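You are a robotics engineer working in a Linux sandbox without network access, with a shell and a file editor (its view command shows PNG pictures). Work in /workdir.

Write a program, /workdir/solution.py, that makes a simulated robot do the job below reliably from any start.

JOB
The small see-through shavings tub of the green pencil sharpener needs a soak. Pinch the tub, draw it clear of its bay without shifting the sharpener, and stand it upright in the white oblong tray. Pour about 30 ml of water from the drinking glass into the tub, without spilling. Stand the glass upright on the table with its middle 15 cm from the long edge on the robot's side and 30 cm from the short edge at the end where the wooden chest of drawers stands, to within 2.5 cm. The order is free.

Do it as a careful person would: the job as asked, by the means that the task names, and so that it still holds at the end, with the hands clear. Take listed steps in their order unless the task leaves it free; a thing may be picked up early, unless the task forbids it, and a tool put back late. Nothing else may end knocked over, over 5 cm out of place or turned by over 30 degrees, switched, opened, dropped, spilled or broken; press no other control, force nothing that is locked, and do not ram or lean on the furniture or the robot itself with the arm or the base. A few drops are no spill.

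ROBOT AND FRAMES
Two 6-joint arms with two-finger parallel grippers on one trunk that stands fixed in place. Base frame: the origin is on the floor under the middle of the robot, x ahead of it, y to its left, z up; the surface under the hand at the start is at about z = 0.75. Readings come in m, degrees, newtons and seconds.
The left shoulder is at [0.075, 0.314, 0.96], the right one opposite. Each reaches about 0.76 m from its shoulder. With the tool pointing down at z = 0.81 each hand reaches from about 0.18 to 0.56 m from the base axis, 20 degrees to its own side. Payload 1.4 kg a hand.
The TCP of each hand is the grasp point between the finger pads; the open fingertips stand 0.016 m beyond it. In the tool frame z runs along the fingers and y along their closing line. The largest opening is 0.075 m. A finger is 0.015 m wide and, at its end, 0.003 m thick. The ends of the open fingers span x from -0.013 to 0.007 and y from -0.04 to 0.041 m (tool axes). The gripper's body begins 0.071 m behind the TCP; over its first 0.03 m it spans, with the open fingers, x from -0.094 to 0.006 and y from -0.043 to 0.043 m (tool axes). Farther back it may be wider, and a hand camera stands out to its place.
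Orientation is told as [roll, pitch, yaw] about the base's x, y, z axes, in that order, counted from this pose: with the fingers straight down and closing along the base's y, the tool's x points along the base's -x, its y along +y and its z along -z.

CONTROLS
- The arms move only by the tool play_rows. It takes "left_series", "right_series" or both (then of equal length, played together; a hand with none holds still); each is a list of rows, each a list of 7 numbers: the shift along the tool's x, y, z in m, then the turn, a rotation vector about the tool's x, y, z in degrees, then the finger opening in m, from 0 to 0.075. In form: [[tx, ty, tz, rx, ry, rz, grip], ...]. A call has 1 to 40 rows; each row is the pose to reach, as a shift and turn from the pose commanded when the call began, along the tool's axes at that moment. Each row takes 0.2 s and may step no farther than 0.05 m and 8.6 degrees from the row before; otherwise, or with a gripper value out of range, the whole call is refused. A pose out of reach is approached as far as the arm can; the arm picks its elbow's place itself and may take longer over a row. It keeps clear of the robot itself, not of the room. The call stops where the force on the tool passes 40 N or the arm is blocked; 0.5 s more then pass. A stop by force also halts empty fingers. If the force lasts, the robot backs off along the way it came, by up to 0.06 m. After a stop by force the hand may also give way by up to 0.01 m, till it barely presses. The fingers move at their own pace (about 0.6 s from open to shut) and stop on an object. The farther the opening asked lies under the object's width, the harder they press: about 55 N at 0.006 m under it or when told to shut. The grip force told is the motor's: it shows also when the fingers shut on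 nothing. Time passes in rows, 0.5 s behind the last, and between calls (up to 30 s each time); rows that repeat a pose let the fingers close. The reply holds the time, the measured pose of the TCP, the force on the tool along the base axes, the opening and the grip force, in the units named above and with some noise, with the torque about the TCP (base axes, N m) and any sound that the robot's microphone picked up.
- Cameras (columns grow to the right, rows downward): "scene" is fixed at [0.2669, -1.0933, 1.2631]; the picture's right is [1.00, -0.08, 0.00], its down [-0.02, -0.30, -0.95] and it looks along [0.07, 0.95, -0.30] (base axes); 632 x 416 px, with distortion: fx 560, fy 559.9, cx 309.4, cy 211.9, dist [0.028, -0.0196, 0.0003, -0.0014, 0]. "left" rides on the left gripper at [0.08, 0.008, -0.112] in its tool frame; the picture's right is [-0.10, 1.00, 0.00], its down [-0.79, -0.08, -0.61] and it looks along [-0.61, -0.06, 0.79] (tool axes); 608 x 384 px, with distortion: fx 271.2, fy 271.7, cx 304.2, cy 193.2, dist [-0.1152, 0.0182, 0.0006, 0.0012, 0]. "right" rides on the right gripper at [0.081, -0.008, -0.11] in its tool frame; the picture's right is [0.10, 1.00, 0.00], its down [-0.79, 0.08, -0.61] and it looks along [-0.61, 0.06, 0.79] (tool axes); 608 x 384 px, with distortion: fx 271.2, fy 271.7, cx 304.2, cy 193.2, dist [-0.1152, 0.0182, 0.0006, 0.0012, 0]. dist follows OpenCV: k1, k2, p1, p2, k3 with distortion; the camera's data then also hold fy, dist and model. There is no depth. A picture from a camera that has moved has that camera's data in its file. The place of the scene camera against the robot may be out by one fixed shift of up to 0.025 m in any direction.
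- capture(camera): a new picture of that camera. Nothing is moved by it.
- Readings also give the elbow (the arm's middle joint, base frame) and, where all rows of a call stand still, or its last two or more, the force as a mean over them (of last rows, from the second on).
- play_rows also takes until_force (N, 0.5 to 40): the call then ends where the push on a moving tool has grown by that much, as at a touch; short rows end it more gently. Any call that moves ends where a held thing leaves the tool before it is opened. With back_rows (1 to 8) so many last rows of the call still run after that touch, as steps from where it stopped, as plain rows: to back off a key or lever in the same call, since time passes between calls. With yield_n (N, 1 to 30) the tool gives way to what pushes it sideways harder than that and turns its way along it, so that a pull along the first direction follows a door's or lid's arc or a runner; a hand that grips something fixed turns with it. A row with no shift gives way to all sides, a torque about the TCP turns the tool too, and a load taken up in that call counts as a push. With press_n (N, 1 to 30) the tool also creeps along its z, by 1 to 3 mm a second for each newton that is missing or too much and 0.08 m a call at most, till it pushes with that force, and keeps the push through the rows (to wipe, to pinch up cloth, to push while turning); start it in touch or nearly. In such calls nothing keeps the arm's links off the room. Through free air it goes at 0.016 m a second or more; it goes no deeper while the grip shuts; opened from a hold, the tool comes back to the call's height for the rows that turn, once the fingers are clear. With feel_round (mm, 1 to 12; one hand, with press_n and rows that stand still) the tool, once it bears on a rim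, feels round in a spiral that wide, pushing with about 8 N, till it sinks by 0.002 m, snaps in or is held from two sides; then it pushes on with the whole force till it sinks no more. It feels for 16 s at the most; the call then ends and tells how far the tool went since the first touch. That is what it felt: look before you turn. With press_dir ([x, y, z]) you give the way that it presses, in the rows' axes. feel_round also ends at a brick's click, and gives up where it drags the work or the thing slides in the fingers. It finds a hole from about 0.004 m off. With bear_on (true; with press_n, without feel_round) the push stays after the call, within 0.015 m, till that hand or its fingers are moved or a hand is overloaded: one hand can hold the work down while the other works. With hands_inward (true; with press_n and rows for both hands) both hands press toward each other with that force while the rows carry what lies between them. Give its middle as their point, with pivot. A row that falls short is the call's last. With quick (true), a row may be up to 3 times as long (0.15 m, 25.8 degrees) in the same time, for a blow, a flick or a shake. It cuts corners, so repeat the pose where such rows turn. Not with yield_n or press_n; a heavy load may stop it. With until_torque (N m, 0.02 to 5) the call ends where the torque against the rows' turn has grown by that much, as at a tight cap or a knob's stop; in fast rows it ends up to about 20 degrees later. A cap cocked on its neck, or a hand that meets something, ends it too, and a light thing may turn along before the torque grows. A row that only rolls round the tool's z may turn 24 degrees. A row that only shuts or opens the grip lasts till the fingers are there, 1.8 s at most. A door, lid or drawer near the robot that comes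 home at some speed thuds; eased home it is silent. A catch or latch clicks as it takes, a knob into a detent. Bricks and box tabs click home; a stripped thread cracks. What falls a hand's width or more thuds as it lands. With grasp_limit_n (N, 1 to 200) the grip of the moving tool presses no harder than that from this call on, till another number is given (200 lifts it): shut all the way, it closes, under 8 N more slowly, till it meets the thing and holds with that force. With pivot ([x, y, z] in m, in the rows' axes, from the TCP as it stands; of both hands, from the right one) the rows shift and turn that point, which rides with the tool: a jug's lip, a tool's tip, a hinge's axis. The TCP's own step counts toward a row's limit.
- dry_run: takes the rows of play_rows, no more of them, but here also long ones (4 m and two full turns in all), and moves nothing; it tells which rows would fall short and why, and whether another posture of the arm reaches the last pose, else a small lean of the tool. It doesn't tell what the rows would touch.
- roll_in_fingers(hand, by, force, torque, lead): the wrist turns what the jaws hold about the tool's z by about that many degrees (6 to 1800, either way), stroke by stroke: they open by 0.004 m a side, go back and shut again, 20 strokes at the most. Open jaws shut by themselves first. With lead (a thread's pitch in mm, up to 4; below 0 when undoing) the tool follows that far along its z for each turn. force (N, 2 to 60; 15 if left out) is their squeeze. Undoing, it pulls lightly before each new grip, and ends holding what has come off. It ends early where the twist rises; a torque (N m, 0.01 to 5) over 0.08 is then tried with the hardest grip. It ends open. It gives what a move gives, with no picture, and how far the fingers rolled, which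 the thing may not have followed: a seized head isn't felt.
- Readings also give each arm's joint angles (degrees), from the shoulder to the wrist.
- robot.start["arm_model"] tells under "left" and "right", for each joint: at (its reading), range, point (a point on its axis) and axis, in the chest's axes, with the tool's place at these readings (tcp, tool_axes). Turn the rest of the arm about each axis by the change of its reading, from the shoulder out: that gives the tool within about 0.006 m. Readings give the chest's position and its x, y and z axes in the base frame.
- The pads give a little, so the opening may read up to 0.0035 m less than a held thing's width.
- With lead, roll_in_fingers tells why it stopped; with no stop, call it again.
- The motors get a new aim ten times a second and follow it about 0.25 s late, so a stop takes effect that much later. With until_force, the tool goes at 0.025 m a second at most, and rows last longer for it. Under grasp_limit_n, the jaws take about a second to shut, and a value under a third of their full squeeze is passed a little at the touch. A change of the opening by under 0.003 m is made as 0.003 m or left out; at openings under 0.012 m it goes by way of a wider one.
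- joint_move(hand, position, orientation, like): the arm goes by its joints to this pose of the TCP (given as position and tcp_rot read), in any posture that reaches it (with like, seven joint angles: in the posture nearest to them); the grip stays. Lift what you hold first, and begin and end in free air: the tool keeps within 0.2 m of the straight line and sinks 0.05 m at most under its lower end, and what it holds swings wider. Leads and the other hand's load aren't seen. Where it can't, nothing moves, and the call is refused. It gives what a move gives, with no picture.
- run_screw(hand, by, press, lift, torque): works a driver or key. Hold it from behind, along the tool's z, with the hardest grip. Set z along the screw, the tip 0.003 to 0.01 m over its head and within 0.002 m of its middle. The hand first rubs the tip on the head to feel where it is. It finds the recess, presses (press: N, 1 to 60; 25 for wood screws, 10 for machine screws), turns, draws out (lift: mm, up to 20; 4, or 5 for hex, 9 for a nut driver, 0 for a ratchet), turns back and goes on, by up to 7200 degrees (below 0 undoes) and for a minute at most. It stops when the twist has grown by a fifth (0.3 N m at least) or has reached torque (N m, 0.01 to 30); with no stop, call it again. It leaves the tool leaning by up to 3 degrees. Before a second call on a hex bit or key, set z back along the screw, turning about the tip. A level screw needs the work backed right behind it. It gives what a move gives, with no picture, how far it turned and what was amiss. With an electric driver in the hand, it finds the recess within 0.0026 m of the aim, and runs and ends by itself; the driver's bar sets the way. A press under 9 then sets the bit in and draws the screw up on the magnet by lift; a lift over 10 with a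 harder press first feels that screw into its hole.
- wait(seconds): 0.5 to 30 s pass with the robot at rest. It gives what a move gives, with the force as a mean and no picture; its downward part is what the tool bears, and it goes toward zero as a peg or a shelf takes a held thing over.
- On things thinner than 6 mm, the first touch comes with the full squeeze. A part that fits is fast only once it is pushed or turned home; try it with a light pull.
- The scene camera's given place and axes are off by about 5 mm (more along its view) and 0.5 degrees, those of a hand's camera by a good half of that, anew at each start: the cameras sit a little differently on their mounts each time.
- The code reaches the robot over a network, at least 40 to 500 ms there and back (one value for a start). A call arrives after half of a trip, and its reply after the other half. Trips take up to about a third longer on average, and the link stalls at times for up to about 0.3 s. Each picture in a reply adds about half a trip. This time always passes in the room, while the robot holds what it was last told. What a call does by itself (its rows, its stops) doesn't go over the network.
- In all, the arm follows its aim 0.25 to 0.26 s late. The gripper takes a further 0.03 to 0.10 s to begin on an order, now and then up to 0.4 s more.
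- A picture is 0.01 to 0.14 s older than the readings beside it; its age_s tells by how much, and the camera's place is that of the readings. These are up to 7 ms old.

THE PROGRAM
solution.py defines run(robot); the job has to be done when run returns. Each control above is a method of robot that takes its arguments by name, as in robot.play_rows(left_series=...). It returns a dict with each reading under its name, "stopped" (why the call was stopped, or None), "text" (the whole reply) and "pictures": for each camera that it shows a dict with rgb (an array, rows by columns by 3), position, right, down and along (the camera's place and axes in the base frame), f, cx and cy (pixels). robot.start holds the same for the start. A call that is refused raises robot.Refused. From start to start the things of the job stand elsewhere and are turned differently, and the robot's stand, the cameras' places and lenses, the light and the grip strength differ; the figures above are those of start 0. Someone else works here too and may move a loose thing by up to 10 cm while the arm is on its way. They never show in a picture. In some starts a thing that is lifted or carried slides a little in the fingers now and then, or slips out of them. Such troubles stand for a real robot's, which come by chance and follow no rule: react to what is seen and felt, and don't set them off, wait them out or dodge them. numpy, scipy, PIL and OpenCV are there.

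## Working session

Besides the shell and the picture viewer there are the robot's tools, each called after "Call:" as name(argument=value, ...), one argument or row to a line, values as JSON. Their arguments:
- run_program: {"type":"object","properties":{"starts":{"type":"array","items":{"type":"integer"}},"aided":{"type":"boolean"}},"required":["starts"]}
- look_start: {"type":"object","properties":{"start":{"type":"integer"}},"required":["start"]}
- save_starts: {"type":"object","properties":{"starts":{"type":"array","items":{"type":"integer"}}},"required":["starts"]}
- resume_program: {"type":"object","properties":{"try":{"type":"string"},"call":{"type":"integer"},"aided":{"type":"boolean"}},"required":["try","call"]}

Start 0 reads:
t: 0.0
left_position: [0.2278, 0.4974, 1.0257]
left_tcp_rot: [0.6, 0.2, 0.3]
left_contact_force: [0.4, 0.1, 0.9]
left_moment: [0.01, 0.01, 0.01]
left_grip_width: 0.0751
left_finger_force: 0.1
left_joint angles: [-42.7, 4.4, 0.0, 89.6, 85.8, 90.5, -42.4]
left_elbow: [0.09, 0.3271, 1.223]
right_position: [0.2695, -0.0384, 1.0017]
right_tcp_rot: [0.3, 0.1, 0.2]
right_contact_force: [0.1, 0.5, 0.0]
right_moment: [0.04, 0.0, 0.01]
right_grip_width: 0.0751
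right_finger_force: 0.2
right_joint angles: [45.8, 20.8, 0.0, 75.0, 84.0, 89.7, 45.6]
right_elbow: [0.1391, -0.219, 1.2071]
chest position: [-0.0001, -0.0002, 0.9599]
chest axes: [[1.0, -0.0002, 0.0], [0.0002, 1.0, 0.0], [0.0, 0.0, 1.0]]
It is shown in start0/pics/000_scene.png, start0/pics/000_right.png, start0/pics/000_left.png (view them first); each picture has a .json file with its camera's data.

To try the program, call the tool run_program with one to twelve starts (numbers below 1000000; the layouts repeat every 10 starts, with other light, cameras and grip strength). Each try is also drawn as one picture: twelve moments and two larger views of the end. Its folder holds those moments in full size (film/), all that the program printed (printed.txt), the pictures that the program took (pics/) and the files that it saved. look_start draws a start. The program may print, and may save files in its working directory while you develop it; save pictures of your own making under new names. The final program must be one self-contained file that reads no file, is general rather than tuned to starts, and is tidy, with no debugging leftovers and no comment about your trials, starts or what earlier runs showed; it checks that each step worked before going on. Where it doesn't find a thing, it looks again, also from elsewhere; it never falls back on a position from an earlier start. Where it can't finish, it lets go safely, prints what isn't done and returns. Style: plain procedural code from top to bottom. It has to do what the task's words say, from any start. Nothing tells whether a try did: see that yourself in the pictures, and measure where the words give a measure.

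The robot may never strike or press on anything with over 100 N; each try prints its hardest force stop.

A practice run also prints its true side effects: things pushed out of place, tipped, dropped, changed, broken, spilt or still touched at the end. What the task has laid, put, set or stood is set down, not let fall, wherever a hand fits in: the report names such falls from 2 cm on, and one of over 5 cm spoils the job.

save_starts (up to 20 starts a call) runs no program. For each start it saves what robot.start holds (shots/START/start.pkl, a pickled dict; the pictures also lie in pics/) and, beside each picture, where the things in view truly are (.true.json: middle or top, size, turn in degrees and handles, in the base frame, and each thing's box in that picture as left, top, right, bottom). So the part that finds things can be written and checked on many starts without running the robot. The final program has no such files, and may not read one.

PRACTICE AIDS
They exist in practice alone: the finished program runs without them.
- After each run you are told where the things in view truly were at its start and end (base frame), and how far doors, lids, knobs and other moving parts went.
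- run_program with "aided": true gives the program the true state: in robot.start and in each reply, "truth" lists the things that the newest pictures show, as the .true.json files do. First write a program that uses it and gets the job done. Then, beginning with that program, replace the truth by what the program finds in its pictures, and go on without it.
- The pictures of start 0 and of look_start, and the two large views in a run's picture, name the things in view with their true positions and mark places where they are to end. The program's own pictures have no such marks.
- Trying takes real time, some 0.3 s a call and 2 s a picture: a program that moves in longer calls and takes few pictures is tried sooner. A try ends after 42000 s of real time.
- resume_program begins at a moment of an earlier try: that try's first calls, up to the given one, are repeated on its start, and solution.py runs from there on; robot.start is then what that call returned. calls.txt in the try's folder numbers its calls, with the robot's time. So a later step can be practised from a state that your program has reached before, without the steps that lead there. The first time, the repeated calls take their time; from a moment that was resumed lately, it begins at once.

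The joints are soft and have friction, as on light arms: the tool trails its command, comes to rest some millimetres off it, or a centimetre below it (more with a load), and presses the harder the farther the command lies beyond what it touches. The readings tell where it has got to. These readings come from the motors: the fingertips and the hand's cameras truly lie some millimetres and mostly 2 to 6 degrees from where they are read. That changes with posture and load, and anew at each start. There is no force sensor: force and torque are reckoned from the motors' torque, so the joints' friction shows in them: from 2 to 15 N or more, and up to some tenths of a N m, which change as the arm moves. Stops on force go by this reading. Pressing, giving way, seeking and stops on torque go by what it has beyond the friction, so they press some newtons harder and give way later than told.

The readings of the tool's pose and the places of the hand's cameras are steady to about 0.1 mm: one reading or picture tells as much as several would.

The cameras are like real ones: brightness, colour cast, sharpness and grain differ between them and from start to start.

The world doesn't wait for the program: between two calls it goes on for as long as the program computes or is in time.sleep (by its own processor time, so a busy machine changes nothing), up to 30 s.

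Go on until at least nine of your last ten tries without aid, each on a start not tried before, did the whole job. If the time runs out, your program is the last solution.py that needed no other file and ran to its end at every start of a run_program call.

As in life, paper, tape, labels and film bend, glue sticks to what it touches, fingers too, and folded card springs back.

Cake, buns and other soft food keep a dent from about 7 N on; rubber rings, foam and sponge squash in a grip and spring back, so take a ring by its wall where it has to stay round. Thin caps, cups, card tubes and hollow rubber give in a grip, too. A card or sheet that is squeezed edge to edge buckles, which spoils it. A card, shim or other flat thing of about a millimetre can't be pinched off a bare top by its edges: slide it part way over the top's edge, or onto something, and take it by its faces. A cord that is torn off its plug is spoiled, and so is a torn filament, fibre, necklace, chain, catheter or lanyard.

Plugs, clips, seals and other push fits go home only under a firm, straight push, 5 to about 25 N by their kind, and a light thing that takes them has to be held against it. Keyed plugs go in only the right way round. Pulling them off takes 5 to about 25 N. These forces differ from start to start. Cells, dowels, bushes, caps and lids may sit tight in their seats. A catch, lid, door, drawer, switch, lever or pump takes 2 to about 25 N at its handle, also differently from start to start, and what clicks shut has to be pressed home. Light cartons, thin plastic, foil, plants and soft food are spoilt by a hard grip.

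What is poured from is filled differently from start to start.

```bash
cd /workdir; ls -laR . | head -50; cat start0/pics/*.json; nproc; free -g; python3 -c "import cv2, numpy, scipy; print(cv2.__version__, numpy.__version__, scipy.__version__)"; pip list 2>/dev/null
```

```text
.:
total 16
drwxr-xr-x  4 agent agent 4096 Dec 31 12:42 .
drwxr-xr-x 22 root  root  4096 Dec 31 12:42 ..
drwxr-xr-x  2 agent agent 4096 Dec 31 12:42 pics
drwxr-xr-x  3 agent agent 4096 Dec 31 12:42 start0

./pics:
total 8
drwxr-xr-x 2 agent agent 4096 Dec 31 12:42 .
drwxr-xr-x 4 agent agent 4096 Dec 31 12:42 ..

./start0:
total 12
drwxr-xr-x 3 agent agent 4096 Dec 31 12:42 .
drwxr-xr-x 4 agent agent 4096 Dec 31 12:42 ..
drwxr-xr-x 2 agent agent 4096 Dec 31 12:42 pics

./start0/pics:
total 1024
drwxr-xr-x 2 agent agent   4096 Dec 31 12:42 .
drwxr-xr-x 3 agent agent   4096 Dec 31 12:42 ..
-rw-r--r-- 1 agent agent    277 Jan  1  1970 000_left.json
-rw-r--r-- 1 agent agent 346178 Jan  1  1970 000_left.png
-rw-r--r-- 1 agent agent    274 Jan  1  1970 000_right.json
-rw-r--r-- 1 agent agent 336024 Jan  1  1970 000_right.png
-rw-r--r-- 1 agent agent    276 Jan  1  1970 000_scene.json
-rw-r--r-- 1 agent agent 337082 Jan  1  1970 000_scene.png
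{"position": [0.1485, 0.5018, 1.1386], "right": [0.0933, 0.9956, 0.0094], "down": [0.7889, -0.0797, 0.6094], "along": [0.6074, -0.0494, -0.7929], "f": 271.2, "cx": 304.2, "cy": 193.2, "fy": 271.7, "dist": [-0.1152, 0.0182, 0.0006, 0.0012, 0], "model": "radial", "age_s": 0.033}{"position": [0.1883, -0.0468, 1.1117], "right": [-0.0997, 0.995, 0.0053], "down": [0.787, 0.0756, 0.6122], "along": [0.6088, 0.0652, -0.7907], "f": 271.2, "cx": 304.2, "cy": 193.2, "fy": 271.7, "dist": [-0.1152, 0.0182, 0.0006, 0.0012, 0], "model": "radial", "age_s": 0.05}{"position": [0.2669, -1.0933, 1.2631], "right": [0.997, -0.0777, 0.0], "down": [-0.0231, -0.2964, -0.9548], "along": [0.0742, 0.9519, -0.2973], "f": 560.0, "cx": 309.4, "cy": 211.9, "fy": 559.9, "dist": [0.028, -0.0196, 0.0003, -0.0014, 0], "model": "radial", "age_s": 0.024}2
               total        used        free      shared  buff/cache   available
Mem:               3           0           3           0           0           3
Swap:              0           0           0
4.12.0 2.3.5 1.16.1
```

View /workdir/start0/pics/000_scene.png

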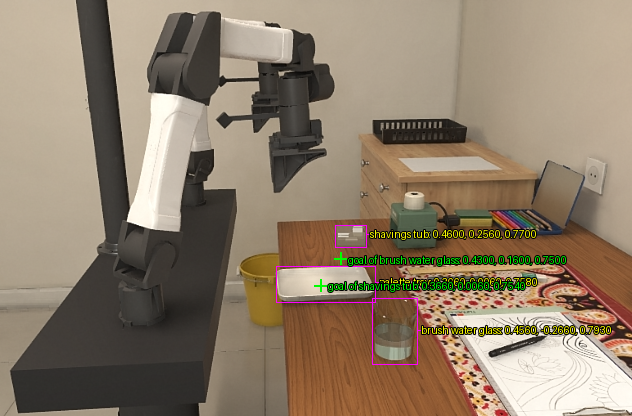

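View /workdir/start0/pics/000_right.png

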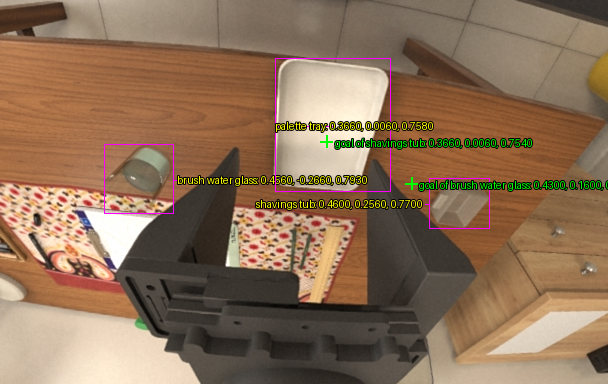

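View /workdir/start0/pics/000_left.png

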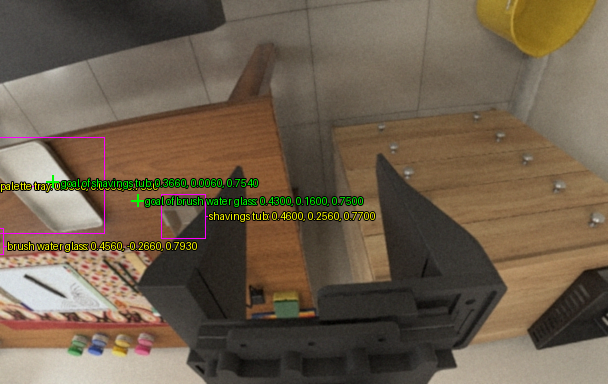

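Call:
save_starts(
  starts=[0,1,2,3,4,5,6,7,8,9,10,11,12,13,14,15,16,17,18,19],
)

```text
shots/0: start.pkl, pics/000_scene.true.json, pics/000_right.true.json, pics/000_left.true.json
shots/1: start.pkl, pics/000_scene.true.json, pics/000_right.true.json, pics/000_left.true.json
shots/2: start.pkl, pics/000_scene.true.json, pics/000_right.true.json, pics/000_left.true.json
shots/3: start.pkl, pics/000_scene.true.json, pics/000_right.true.json, pics/000_left.true.json
shots/4: start.pkl, pics/000_scene.true.json, pics/000_right.true.json, pics/000_left.true.json
shots/5: start.pkl, pics/000_scene.true.json, pics/000_right.true.json, pics/000_left.true.json
shots/6: start.pkl, pics/000_scene.true.json, pics/000_right.true.json, pics/000_left.true.json
shots/7: start.pkl, pics/000_scene.true.json, pics/000_right.true.json, pics/000_left.true.json
shots/8: start.pkl, pics/000_scene.true.json, pics/000_right.true.json, pics/000_left.true.json
shots/9: start.pkl, pics/000_scene.true.json, pics/000_right.true.json, pics/000_left.true.json
shots/10: start.pkl, pics/000_scene.true.json, pics/000_right.true.json, pics/000_left.true.json
shots/11: start.pkl, pics/000_scene.true.json, pics/000_right.true.json, pics/000_left.true.json
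shots/12: start.pkl, pics/000_scene.true.json, pics/000_right.true.json, pics/000_left.true.json
shots/13: start.pkl, pics/000_scene.true.json, pics/000_right.true.json, pics/000_left.true.json
shots/14: start.pkl, pics/000_scene.true.json, pics/000_right.true.json, pics/000_left.true.json
shots/15: start.pkl, pics/000_scene.true.json, pics/000_right.true.json, pics/000_left.true.json
shots/16: start.pkl, pics/000_scene.true.json, pics/000_right.true.json, pics/000_left.true.json
shots/17: start.pkl, pics/000_scene.true.json, pics/000_right.true.json, pics/000_left.true.json
shots/18: start.pkl, pics/000_scene.true.json, pics/000_right.true.json, pics/000_left.true.json
shots/19: start.pkl, pics/000_scene.true.json, pics/000_right.true.json, pics/000_left.true.json
```

```bash
cd /workdir; ls shots/0/pics; for i in 0 1; do cat shots/$i/pics/000_scene.true.json; echo; done; python3 -c "
import pickle
d=pickle.load(open('shots/0/start.pkl','rb'))
for k,v in d.items():
    if k!='pictures': print(k,':',v)
print({k:(v if k!='rgb' else v.shape) for k,v in d['pictures']['left'].items()})
"
```

```text
000_left.json
000_left.png
000_left.true.json
000_right.json
000_right.png
000_right.true.json
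000_scene.json
000_scene.png
000_scene.true.json
{"time_s": 0.0, "things": [{"name": "shavings tub", "centre": [0.46, 0.256, 0.77], "size": [0.076, 0.078, 0.04], "yaw": -5.0, "tilt": 0, "foot_top_z": [0.75, 0.79], "box": [335, 225, 366, 247]}, {"name": "palette", "top": [0.366, 0.006, 0.754], "size": [0.186, 0.126], "yaw": 1.0}, {"name": "brush water glass", "centre": [0.456, -0.266, 0.793], "size": [0.074, 0.072, 0.085], "yaw": -18.0, "tilt": 0, "foot_top_z": [0.75, 0.835], "box": [372, 298, 417, 364]}, {"name": "front table edge", "top": [0.4, -0.3, 0.75], "size": [1.48, 0.24], "yaw": -90.0}, {"name": "palette tray", "centre": [0.366, 0.006, 0.758], "size": [0.2, 0.14, 0.016], "yaw": 1.0, "tilt": 0, "foot_top_z": [0.75, 0.766], "box": [276, 266, 375, 302]}]}
{"time_s": 0.0, "things": [{"name": "shavings tub", "centre": [0.512, 0.259, 0.77], "size": [0.076, 0.078, 0.04], "yaw": 44.0, "tilt": 0, "foot_top_z": [0.75, 0.79], "box": [302, 320, 361, 378]}, {"name": "palette", "top": [0.452, -0.111, 0.754], "size": [0.186, 0.126], "yaw": -34.0}, {"name": "brush water glass", "centre": [0.491, -0.364, 0.793], "size": [0.074, 0.072, 0.085], "yaw": -54.0, "tilt": 0, "foot_top_z": [0.75, 0.835], "box": [72, 184, 115, 235]}, {"name": "front table edge", "top": [0.45, -0.35, 0.75], "size": [1.48, 0.24], "yaw": -90.0}, {"name": "palette tray", "centre": [0.452, -0.111, 0.758], "size": [0.2, 0.14, 0.016], "yaw": -34.0, "tilt": 0, "foot_top_z": [0.75, 0.766], "box": [137, 228, 249, 284]}]}
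stopped : None
text : t: 0.0
left_position: [0.2278, 0.4974, 1.0257]
left_tcp_rot: [0.6, 0.2, 0.3]
left_contact_force: [0.4, 0.1, 0.9]
left_moment: [0.01, 0.01, 0.01]
left_grip_width: 0.0751
left_finger_force: 0.1
left_joint angles: [-42.7, 4.4, 0.0, 89.6, 85.8, 90.5, -42.4]
left_elbow: [0.09, 0.3271, 1.223]
right_position: [0.2695, -0.0384, 1.0017]
right_tcp_rot: [0.3, 0.1, 0.2]
right_contact_force: [0.1, 0.5, 0.0]
right_moment: [0.04, 0.0, 0.01]
right_grip_width: 0.0751
right_finger_force: 0.2
right_joint angles: [45.8, 20.8, 0.0, 75.0, 84.0, 89.7, 45.6]
right_elbow: [0.1391, -0.219, 1.2071]
chest position: [-0.0001, -0.0002, 0.9599]
chest axes: [[1.0, -0.0002, 0.0], [0.0002, 1.0, 0.0], [0.0, 0.0, 1.0]]
t : 0.0
left_position : [0.2278, 0.4974, 1.0257]
left_tcp_rot : [0.6, 0.2, 0.3]
left_contact_force : [0.4, 0.1, 0.9]
left_moment : [0.01, 0.01, 0.01]
left_grip_width : 0.0751
left_finger_force : 0.1
left_joint angles : [-42.7, 4.4, 0.0, 89.6, 85.8, 90.5, -42.4]
left_elbow : [0.09, 0.3271, 1.223]
right_position : [0.2695, -0.0384, 1.0017]
right_tcp_rot : [0.3, 0.1, 0.2]
right_contact_force : [0.1, 0.5, 0.0]
right_moment : [0.04, 0.0, 0.01]
right_grip_width : 0.0751
right_finger_force : 0.2
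right_joint angles : [45.8, 20.8, 0.0, 75.0, 84.0, 89.7, 45.6]
right_elbow : [0.1391, -0.219, 1.2071]
chest position : [-0.0001, -0.0002, 0.9599]
chest axes : [[1.0, -0.0002, 0.0], [0.0002, 1.0, 0.0], [0.0, 0.0, 1.0]]
arm_model : {'left': {'at': [-42.74, 4.36, 0.0, 89.6, 85.8, 90.55, -42.43], 'range': [[-148.0, 173.0], [-88.0, 118.0], [0.0, 0.0], [2.0, 175.0], [-88.0, 88.0], [2.0, 178.0], [-118.0, 118.0]], 'point': [[0.06, 0.3, -0.0409], [0.0747, 0.3136, 0.0], [0.0747, 0.3136, 0.0], [0.0894, 0.3272, 0.2632], [0.272, 0.4959, 0.3062], [0.3012, 0.5229, 0.2323], [0.2721, 0.4964, 0.1969]], 'axis': [[0.0, 0.0, -1.0], [-0.6786, 0.7345, 0.0], [0.0, 0.0, 0.0], [-0.6786, 0.7345, 0.0], [-0.6786, 0.7345, 0.0], [0.7345, 0.6786, 0.0043], [0.0034, -0.0099, 0.9999]], 'slides': [False, False, False, False, False, False, False], 'tcp': [0.2277, 0.4975, 0.066], 'tool_axes': [[-1.0, -0.0054, 0.0033], [-0.0054, 0.9999, 0.0099], [-0.0034, 0.0099, -0.9999]]}, 'right': {'at': [45.77, 20.79, 0.0, 74.96, 84.05, 89.73, 45.59], 'range': [[-148.0, 173.0], [-88.0, 118.0], [0.0, 0.0], [2.0, 175.0], [-88.0, 88.0], [2.0, 178.0], [-118.0, 118.0]], 'point': [[0.06, -0.3, -0.0409], [0.0739, -0.2857, 0.0], [0.0739, -0.2857, 0.0], [0.1393, -0.2185, 0.2468], [0.3135, -0.0395, 0.2819], [0.3413, -0.011, 0.2081], [0.3137, -0.0391, 0.1726]], 'axis': [[0.0, 0.0, 1.0], [-0.7166, 0.6975, 0.0], [0.0, 0.0, 0.0], [-0.7166, 0.6975, 0.0], [-0.7166, 0.6975, 0.0], [-0.6975, -0.7166, -0.0035], [-0.0009, 0.0058, -1.0]], 'slides': [False, False, False, False, False, False, False], 'tcp': [0.2696, -0.0385, 0.0417], 'tool_axes': [[-1.0, -0.0032, 0.0009], [-0.0032, 1.0, 0.0058], [-0.0009, 0.0058, -1.0]]}}
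{'position': array([0.1485, 0.5018, 1.1386]), 'right': array([0.0933, 0.9956, 0.0094]), 'down': array([ 0.7889, -0.0797,  0.6094]), 'along': array([ 0.6074, -0.0494, -0.7929]), 'f': 271.2, 'cx': 304.2, 'cy': 193.2, 'fy': 271.7, 'dist': array([-0.1152,  0.0182,  0.0006,  0.0012,  0.    ]), 'model': 'radial', 'age_s': 0.033, 'rgb': (384, 608, 3)}
```

```bash
cd /workdir; mkdir -p v; cat > mont.py <<'E'
import cv2, numpy as np, sys
def mont(files, out, cols=2, scale=1.0, crop=None, labels=None):
    ims=[]
    for i,f in enumerate(files):
        im=cv2.imread(f) if isinstance(f,str) else f.copy()
        if crop: im=im[crop[1]:crop[3],crop[0]:crop[2]]
        if scale!=1: im=cv2.resize(im,None,fx=scale,fy=scale,interpolation=cv2.INTER_CUBIC if scale>1 else cv2.INTER_AREA)
        im=np.ascontiguousarray(im)
        l=labels[i] if labels else (f[-28:] if isinstance(f,str) else str(i))
        cv2.putText(im,str(l),(3,14),0,0.45,(0,0,0),3);cv2.putText(im,str(l),(3,14),0,0.45,(255,255,255),1)
        ims.append(im)
    h=max(i.shape[0] for i in ims);w=max(i.shape[1] for i in ims)
    rows=(len(ims)+cols-1)//cols
    M=np.zeros((rows*h,cols*w,3),np.uint8)
    for i,im in enumerate(ims):
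        r,c=divmod(i,cols);M[r*h:r*h+im.shape[0],c*w:c*w+im.shape[1]]=im
    cv2.imwrite(out,M)
E
python3 -c "
from mont import *
mont([f'shots/{i}/pics/000_scene.png' for i in range(0,6)],'v/a.png',2)
mont([f'shots/{i}/pics/000_scene.png' for i in range(6,12)],'v/b.png',2)
"
```

```text
(no output)
```

View /workdir/v/a.png

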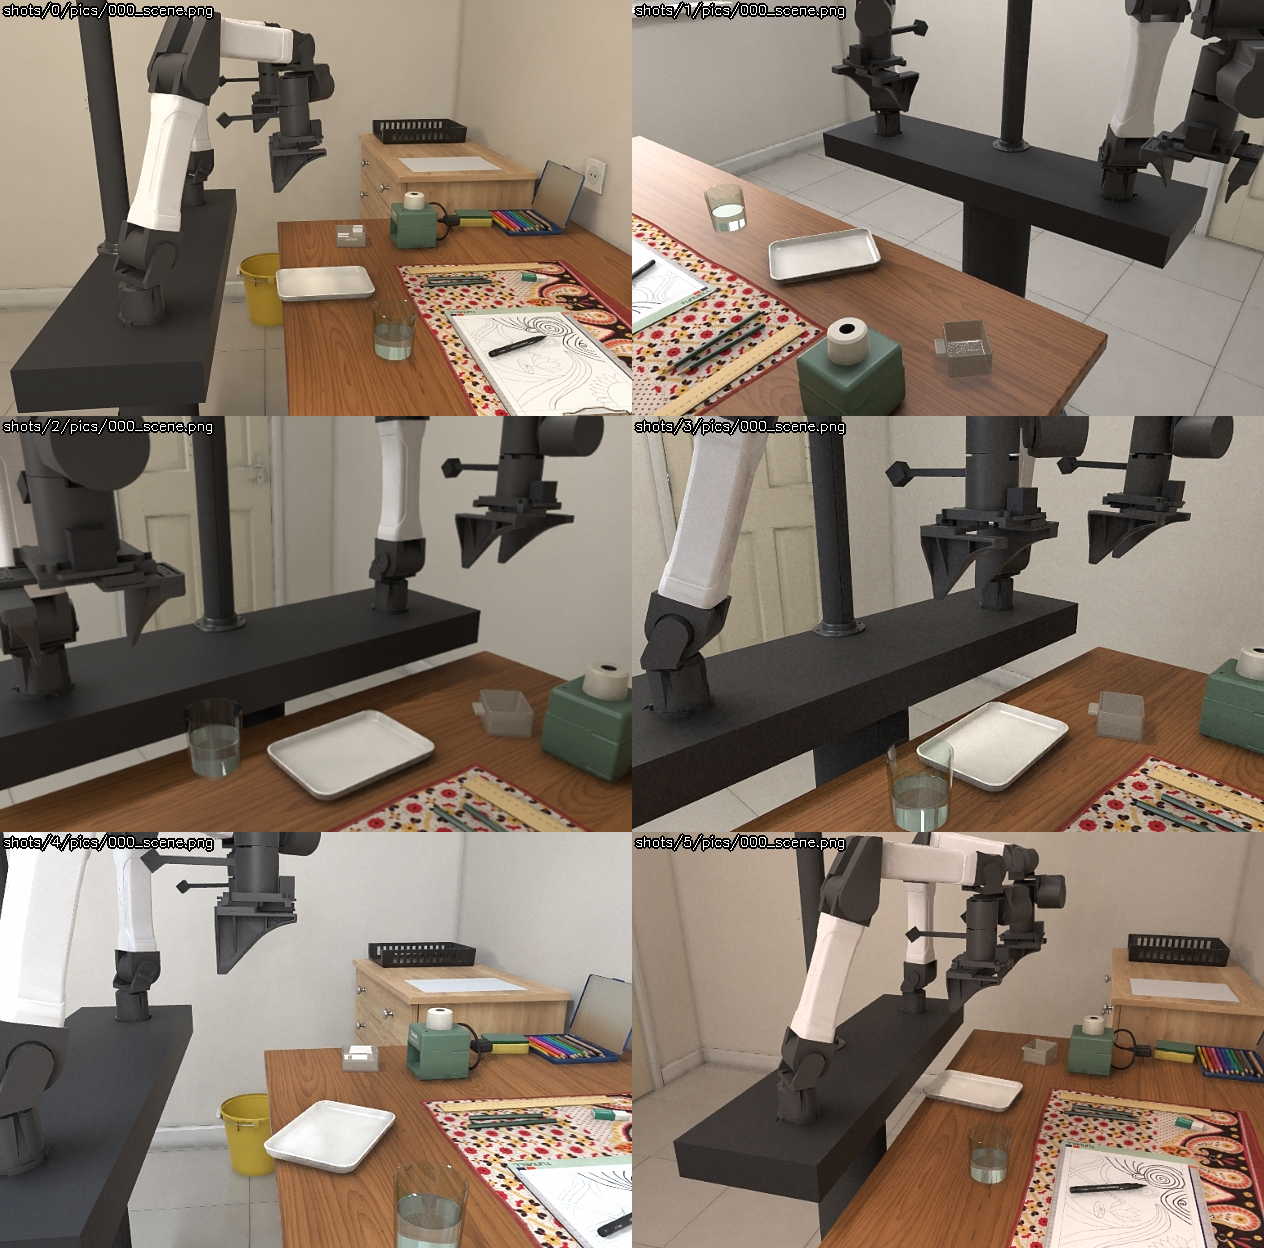

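View /workdir/v/b.png

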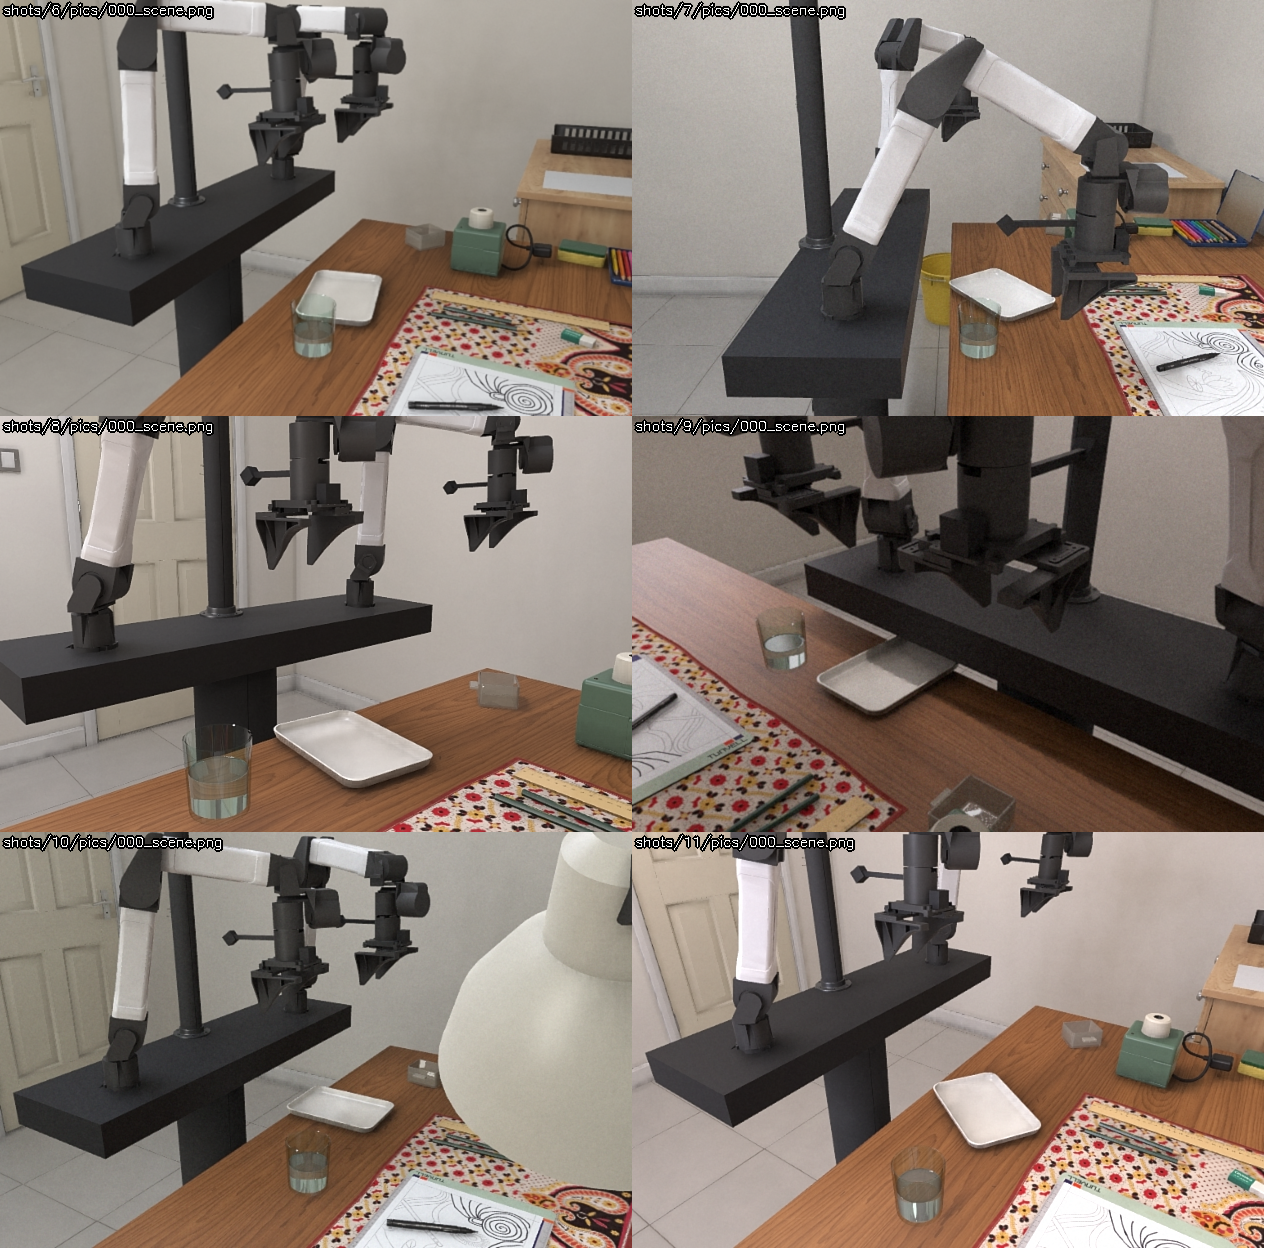

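```bash
cd /workdir; cat > tab.py <<'E'
import json,pickle,sys,glob,numpy as np
for i in sorted(int(p.split('/')[1]) for p in glob.glob('shots/*')):
    T={}
    for c in ['scene','left','right']:
        for t in json.load(open(f'shots/{i}/pics/000_{c}.true.json'))['things']: T[t['name']]=t
    d=pickle.load(open(f'shots/{i}/start.pkl','rb'))
    s=f'{i:3d} '
    for n in ['shavings tub','palette tray','brush water glass','front table edge']:
        t=T.get(n)
        if t: s+=f"{n[:5]} {t.get('centre',t.get('top'))} {t['size'] if i==0 else ''} {t['yaw']:.0f} | "
    print(s,[k for k in T if k not in ['shavings tub','palette tray','brush water glass','front table edge','palette']])
    print('      L',d['left_position'],d['left_tcp_rot'],'R',d['right_position'],d['right_tcp_rot'],'chest',d['chest position'], 'cam',d['pictures']['scene']['position'],d['pictures']['scene']['f'],d['pictures']['left']['f'],d['pictures']['left']['rgb'].shape)
E
python3 tab.py; python3 -c "
from mont import *
mont([f'shots/{i}/pics/000_{c}.png' for i in range(1,5) for c in ['right','left']],'v/a.png',2)
"
```

```text
  0 shavi [0.46, 0.256, 0.77] [0.076, 0.078, 0.04] -5 | palet [0.366, 0.006, 0.758] [0.2, 0.14, 0.016] 1 | brush [0.456, -0.266, 0.793] [0.074, 0.072, 0.085] -18 | front [0.4, -0.3, 0.75] [1.48, 0.24] -90 |  []
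      L [0.2278, 0.4974, 1.0257] [0.6, 0.2, 0.3] R [0.2695, -0.0384, 1.0017] [0.3, 0.1, 0.2] chest [-0.0001, -0.0002, 0.9599] cam [ 0.2669 -1.0933  1.2631] 560.0 271.2 (384, 608, 3)
  1 shavi [0.512, 0.259, 0.77]  44 | palet [0.452, -0.111, 0.758]  -34 | brush [0.491, -0.364, 0.793]  -54 | front [0.45, -0.35, 0.75]  -90 |  []
      L [0.252, 0.4779, 0.9998] [0.8, 0.0, 0.1] R [0.2597, -0.0842, 1.0267] [0.1, -0.3, 0.1] chest [0.0001, 0.0001, 0.9599] cam [0.9918 0.5919 1.3074] 525.7 271.2 (384, 608, 3)
  2 shavi [0.339, 0.271, 0.77]  -41 | palet [0.28, 0.03, 0.758]  -90 | brush [0.199, -0.134, 0.793]  42 | front [0.25, -0.25, 0.75]  -90 |  ['electric pencil sharpener', 'marker', 'drawing', 'electric pencil sharpener cord', 'clipboard', 'wire clip', 'flowered tablecloth', 'marker cap', '2B drawing pencil', 'electric pencil sharpener plug', 'HB drawing pencil']
      L [0.2796, 0.2769, 1.0008] [-0.4, 0.1, 0.0] R [0.3058, -0.2976, 1.0004] [0.5, 0.0, 0.6] chest [0.0001, 0.0001, 0.9598] cam [ 0.8012 -0.408   1.1694] 558.1 271.2 (384, 608, 3)
  3 shavi [0.371, 0.195, 0.77]  -64 | palet [0.278, 0.025, 0.758]  -84 | brush [0.315, -0.155, 0.793]  -157 | front [0.3, -0.25, 0.75]  -90 |  ['electric pencil sharpener', 'HB drawing pencil', '2B drawing pencil', 'marker', 'ruler', 'electric pencil sharpener plug']
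      L [0.3042, 0.2508, 1.0016] [-0.5, -0.3, 0.1] R [0.2696, -0.0408, 1.0014] [0.3, 0.0, 0.1] chest [-0.0001, 0.0, 0.96] cam [ 0.6871 -0.499   1.1421] 529.9 271.2 (384, 608, 3)
  4 shavi [0.524, 0.264, 0.77]  170 | palet [0.416, -0.072, 0.758]  57 | brush [0.471, -0.346, 0.793]  -86 | front [0.45, -0.35, 0.75]  -90 |  []
      L [0.2462, 0.4806, 0.999] [0.6, 0.2, 0.1] R [0.2653, -0.0658, 1.0242] [0.2, -0.5, 0.2] chest [0.0001, -0.0001, 0.9599] cam [ 0.3058 -0.8238  1.1153] 539.7 271.2 (384, 608, 3)
  5 shavi [0.388, 0.326, 0.77]  -108 | palet [0.275, 0.076, 0.758]  172 | brush [0.374, -0.233, 0.793]  3 | front [0.3, -0.25, 0.75]  -90 |  ['electric pencil sharpener', 'electric pencil sharpener cord', 'HB drawing pencil', '2B drawing pencil', 'ruler', 'electric pencil sharpener plug', 'marker']
      L [0.3032, 0.2509, 1.001] [0.5, 0.7, 0.0] R [0.2694, -0.0321, 1.0011] [0.2, 0.4, 0.3] chest [-0.0001, -0.0002, 0.9599] cam [ 0.5347 -1.0288  1.3067] 560.0 271.2 (384, 608, 3)
  6 shavi [0.477, 0.237, 0.77]  -129 | palet [0.406, -0.127, 0.758]  -79 | brush [0.43, -0.313, 0.793]  32 | front [0.4, -0.4, 0.75]  -90 |  ['electric pencil sharpener']
      L [0.3022, 0.1419, 1.0285] [-0.7, -0.3, 0.0] R [0.2485, -0.1129, 1.0222] [-0.3, 0.1, 0.3] chest [-0.0, -0.0002, 0.9599] cam [ 0.7614 -1.0518  1.2656] 560.0 271.2 (384, 608, 3)
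  7 shavi [0.515, 0.395, 0.77]  -108 | palet [0.33, -0.026, 0.758]  -54 | brush [0.276, -0.24, 0.793]  -68 | front [0.35, -0.3, 0.75]  -90 |  ['marker', 'drawing', 'clipboard', 'flowered tablecloth', 'marker cap', 'HB drawing pencil', '2B drawing pencil']
      L [0.1967, 0.521, 1.0014] [0.9, 0.2, 0.1] R [0.3973, -0.3028, 0.8844] [-0.4, -0.1, 0.1] chest [-0.0, -0.0, 0.96] cam [ 0.2316 -1.1103  1.2827] 560.0 271.2 (384, 608, 3)
  8 shavi [0.445, 0.233, 0.77]  -56 | palet [0.428, -0.1, 0.758]  -9 | brush [0.443, -0.315, 0.793]  -119 | front [0.45, -0.35, 0.75]  -90 |  []
      L [0.25, 0.478, 0.9997] [0.5, 0.1, 0.2] R [0.2637, -0.0664, 1.0015] [0.4, 0.1, 0.1] chest [0.0, 0.0001, 0.96] cam [ 0.9258 -0.5978  1.0743] 560.0 271.2 (384, 608, 3)
  9 shavi [0.368, 0.125, 0.77]  4 | palet [0.207, -0.161, 0.758]  1 | brush [0.295, -0.316, 0.793]  -139 | front [0.25, -0.35, 0.75]  -90 |  ['electric pencil sharpener', 'electric pencil sharpener cord', 'HB drawing pencil', '2B drawing pencil', 'marker', 'ruler', 'electric pencil sharpener plug', 'drawing', 'clipboard', 'flowered tablecloth']
      L [0.3078, 0.1264, 1.0021] [-0.9, -0.1, -0.2] R [0.2833, -0.1765, 1.0014] [0.5, -0.1, -0.1] chest [-0.0, -0.0, 0.96] cam [0.7129 0.402  1.215 ] 556.3 271.2 (384, 608, 3)
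 10 shavi [0.46, 0.256, 0.77]  -5 | palet [0.366, 0.006, 0.758]  1 | brush [0.456, -0.266, 0.793]  -18 | front [0.4, -0.3, 0.75]  -90 |  ['electric pencil sharpener', 'electric pencil sharpener cord']
      L [0.3201, 0.2269, 1.0008] [-0.1, 0.8, -0.1] R [0.2594, -0.0828, 1.0013] [0.4, 0.0, 0.2] chest [0.0, 0.0001, 0.9601] cam [ 0.8762 -0.9459  1.2904] 560.0 271.2 (384, 608, 3)
 11 shavi [0.512, 0.259, 0.77]  44 | palet [0.452, -0.111, 0.758]  -34 | brush [0.491, -0.364, 0.793]  -54 | front [0.45, -0.35, 0.75]  -90 |  []
      L [0.2518, 0.4777, 0.9994] [0.8, 0.1, 0.1] R [0.2558, -0.0932, 1.0291] [0.5, 0.0, 0.0] chest [-0.0001, 0.0, 0.9601] cam [ 0.7767 -0.7199  1.2729] 454.8 271.2 (384, 608, 3)
 12 shavi [0.339, 0.271, 0.77]  -41 | palet [0.28, 0.03, 0.758]  -90 | brush [0.199, -0.134, 0.793]  42 | front [0.25, -0.25, 0.75]  -90 |  ['electric pencil sharpener', 'marker', 'drawing', 'clipboard', 'electric pencil sharpener cord', 'wire clip', 'flowered tablecloth', 'marker cap', 'electric pencil sharpener plug']
      L [0.2622, 0.3534, 1.0002] [0.4, 0.2, -0.5] R [0.3056, -0.3005, 0.9998] [-0.1, -0.1, 0.4] chest [-0.0001, -0.0002, 0.9601] cam [0.7816 0.4422 1.2024] 546.3 271.2 (384, 608, 3)
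 13 shavi [0.371, 0.195, 0.77]  -64 | palet [0.278, 0.025, 0.758]  -84 | brush [0.315, -0.155, 0.793]  -157 | front [0.3, -0.25, 0.75]  -90 |  ['electric pencil sharpener', '2B drawing pencil', 'HB drawing pencil', 'ruler', 'marker']
      L [0.3288, 0.2209, 1.0016] [0.2, -0.5, 0.0] R [0.2734, -0.0117, 1.0014] [0.0, -0.4, 0.2] chest [0.0001, 0.0, 0.9599] cam [ 0.864  -0.1732  1.233 ] 560.0 271.2 (384, 608, 3)
 14 shavi [0.524, 0.264, 0.77]  170 | palet [0.416, -0.072, 0.758]  57 | brush [0.471, -0.346, 0.793]  -85 | front [0.45, -0.35, 0.75]  -90 |  []
      L [0.2466, 0.4812, 0.9994] [0.6, 0.2, 0.2] R [0.2622, -0.0773, 1.0017] [0.1, -0.3, 0.2] chest [-0.0001, -0.0, 0.9599] cam [ 0.6684 -1.1031  1.3018] 560.0 271.2 (384, 608, 3)
 15 shavi [0.388, 0.326, 0.77]  -108 | palet [0.275, 0.076, 0.758]  172 | brush [0.374, -0.233, 0.793]  3 | front [0.3, -0.25, 0.75]  -90 |  ['electric pencil sharpener', 'electric pencil sharpener cord', 'HB drawing pencil', '2B drawing pencil', 'electric pencil sharpener plug', 'ruler', 'marker']
      L [0.3274, 0.3032, 1.0006] [-0.4, 0.9, 0.0] R [0.2714, -0.029, 1.0012] [-0.2, -0.2, 0.3] chest [0.0, 0.0001, 0.9602] cam [ 0.3739 -1.0323  1.3824] 560.0 271.2 (384, 608, 3)
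 16 shavi [0.477, 0.238, 0.77]  -129 | palet [0.406, -0.127, 0.758]  -79 | brush [0.43, -0.313, 0.793]  32 | front [0.4, -0.4, 0.75]  -90 |  []
      L [0.2566, 0.4732, 0.9997] [0.7, 0.0, 0.1] R [0.2557, -0.0892, 1.0012] [-0.1, 0.6, 0.3] chest [0.0001, 0.0001, 0.96] cam [ 0.7706 -0.6522  1.2371] 487.8 271.2 (384, 608, 3)
 17 shavi [0.515, 0.395, 0.77]  -108 | palet [0.33, -0.026, 0.758]  -54 | brush [0.276, -0.24, 0.793]  -68 | front [0.35, -0.3, 0.75]  -90 |  ['electric pencil sharpener', 'electric pencil sharpener cord', 'HB drawing pencil', '2B drawing pencil', 'electric pencil sharpener plug']
      L [0.3104, 0.3355, 1.0014] [-0.4, -0.5, -0.6] R [0.2697, -0.036, 1.0014] [0.3, 0.1, 0.2] chest [-0.0001, -0.0001, 0.9599] cam [ 0.3376 -0.7654  1.2335] 529.9 271.2 (384, 608, 3)
 18 shavi [0.445, 0.233, 0.77]  -56 | palet [0.428, -0.1, 0.758]  -8 | brush [0.443, -0.315, 0.793]  -119 | front [0.45, -0.35, 0.75]  -90 |  []
      L [0.2509, 0.4764, 0.9997] [0.1, -0.3, 0.2] R [0.2637, -0.0729, 1.0015] [-0.1, -0.3, 0.1] chest [0.0001, 0.0, 0.9598] cam [ 1.0317 -0.4501  1.1813] 553.4 271.2 (384, 608, 3)
 19 shavi [0.368, 0.125, 0.77]  4 | palet [0.207, -0.161, 0.758]  1 | brush [0.295, -0.316, 0.793]  -139 | front [0.25, -0.35, 0.75]  -90 |  ['electric pencil sharpener', 'HB drawing pencil', '2B drawing pencil', 'marker', 'electric pencil sharpener cord', 'drawing', 'ruler', 'clipboard', 'flowered tablecloth', 'electric pencil sharpener plug']
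      L [0.259, 0.0872, 1.0016] [-0.4, -0.1, -0.1] R [0.2852, -0.1733, 1.0013] [0.5, -0.1, -0.1] chest [-0.0001, 0.0001, 0.9601] cam [ 0.3796 -0.8231  1.0919] 560.0 271.2 (384, 608, 3)
```

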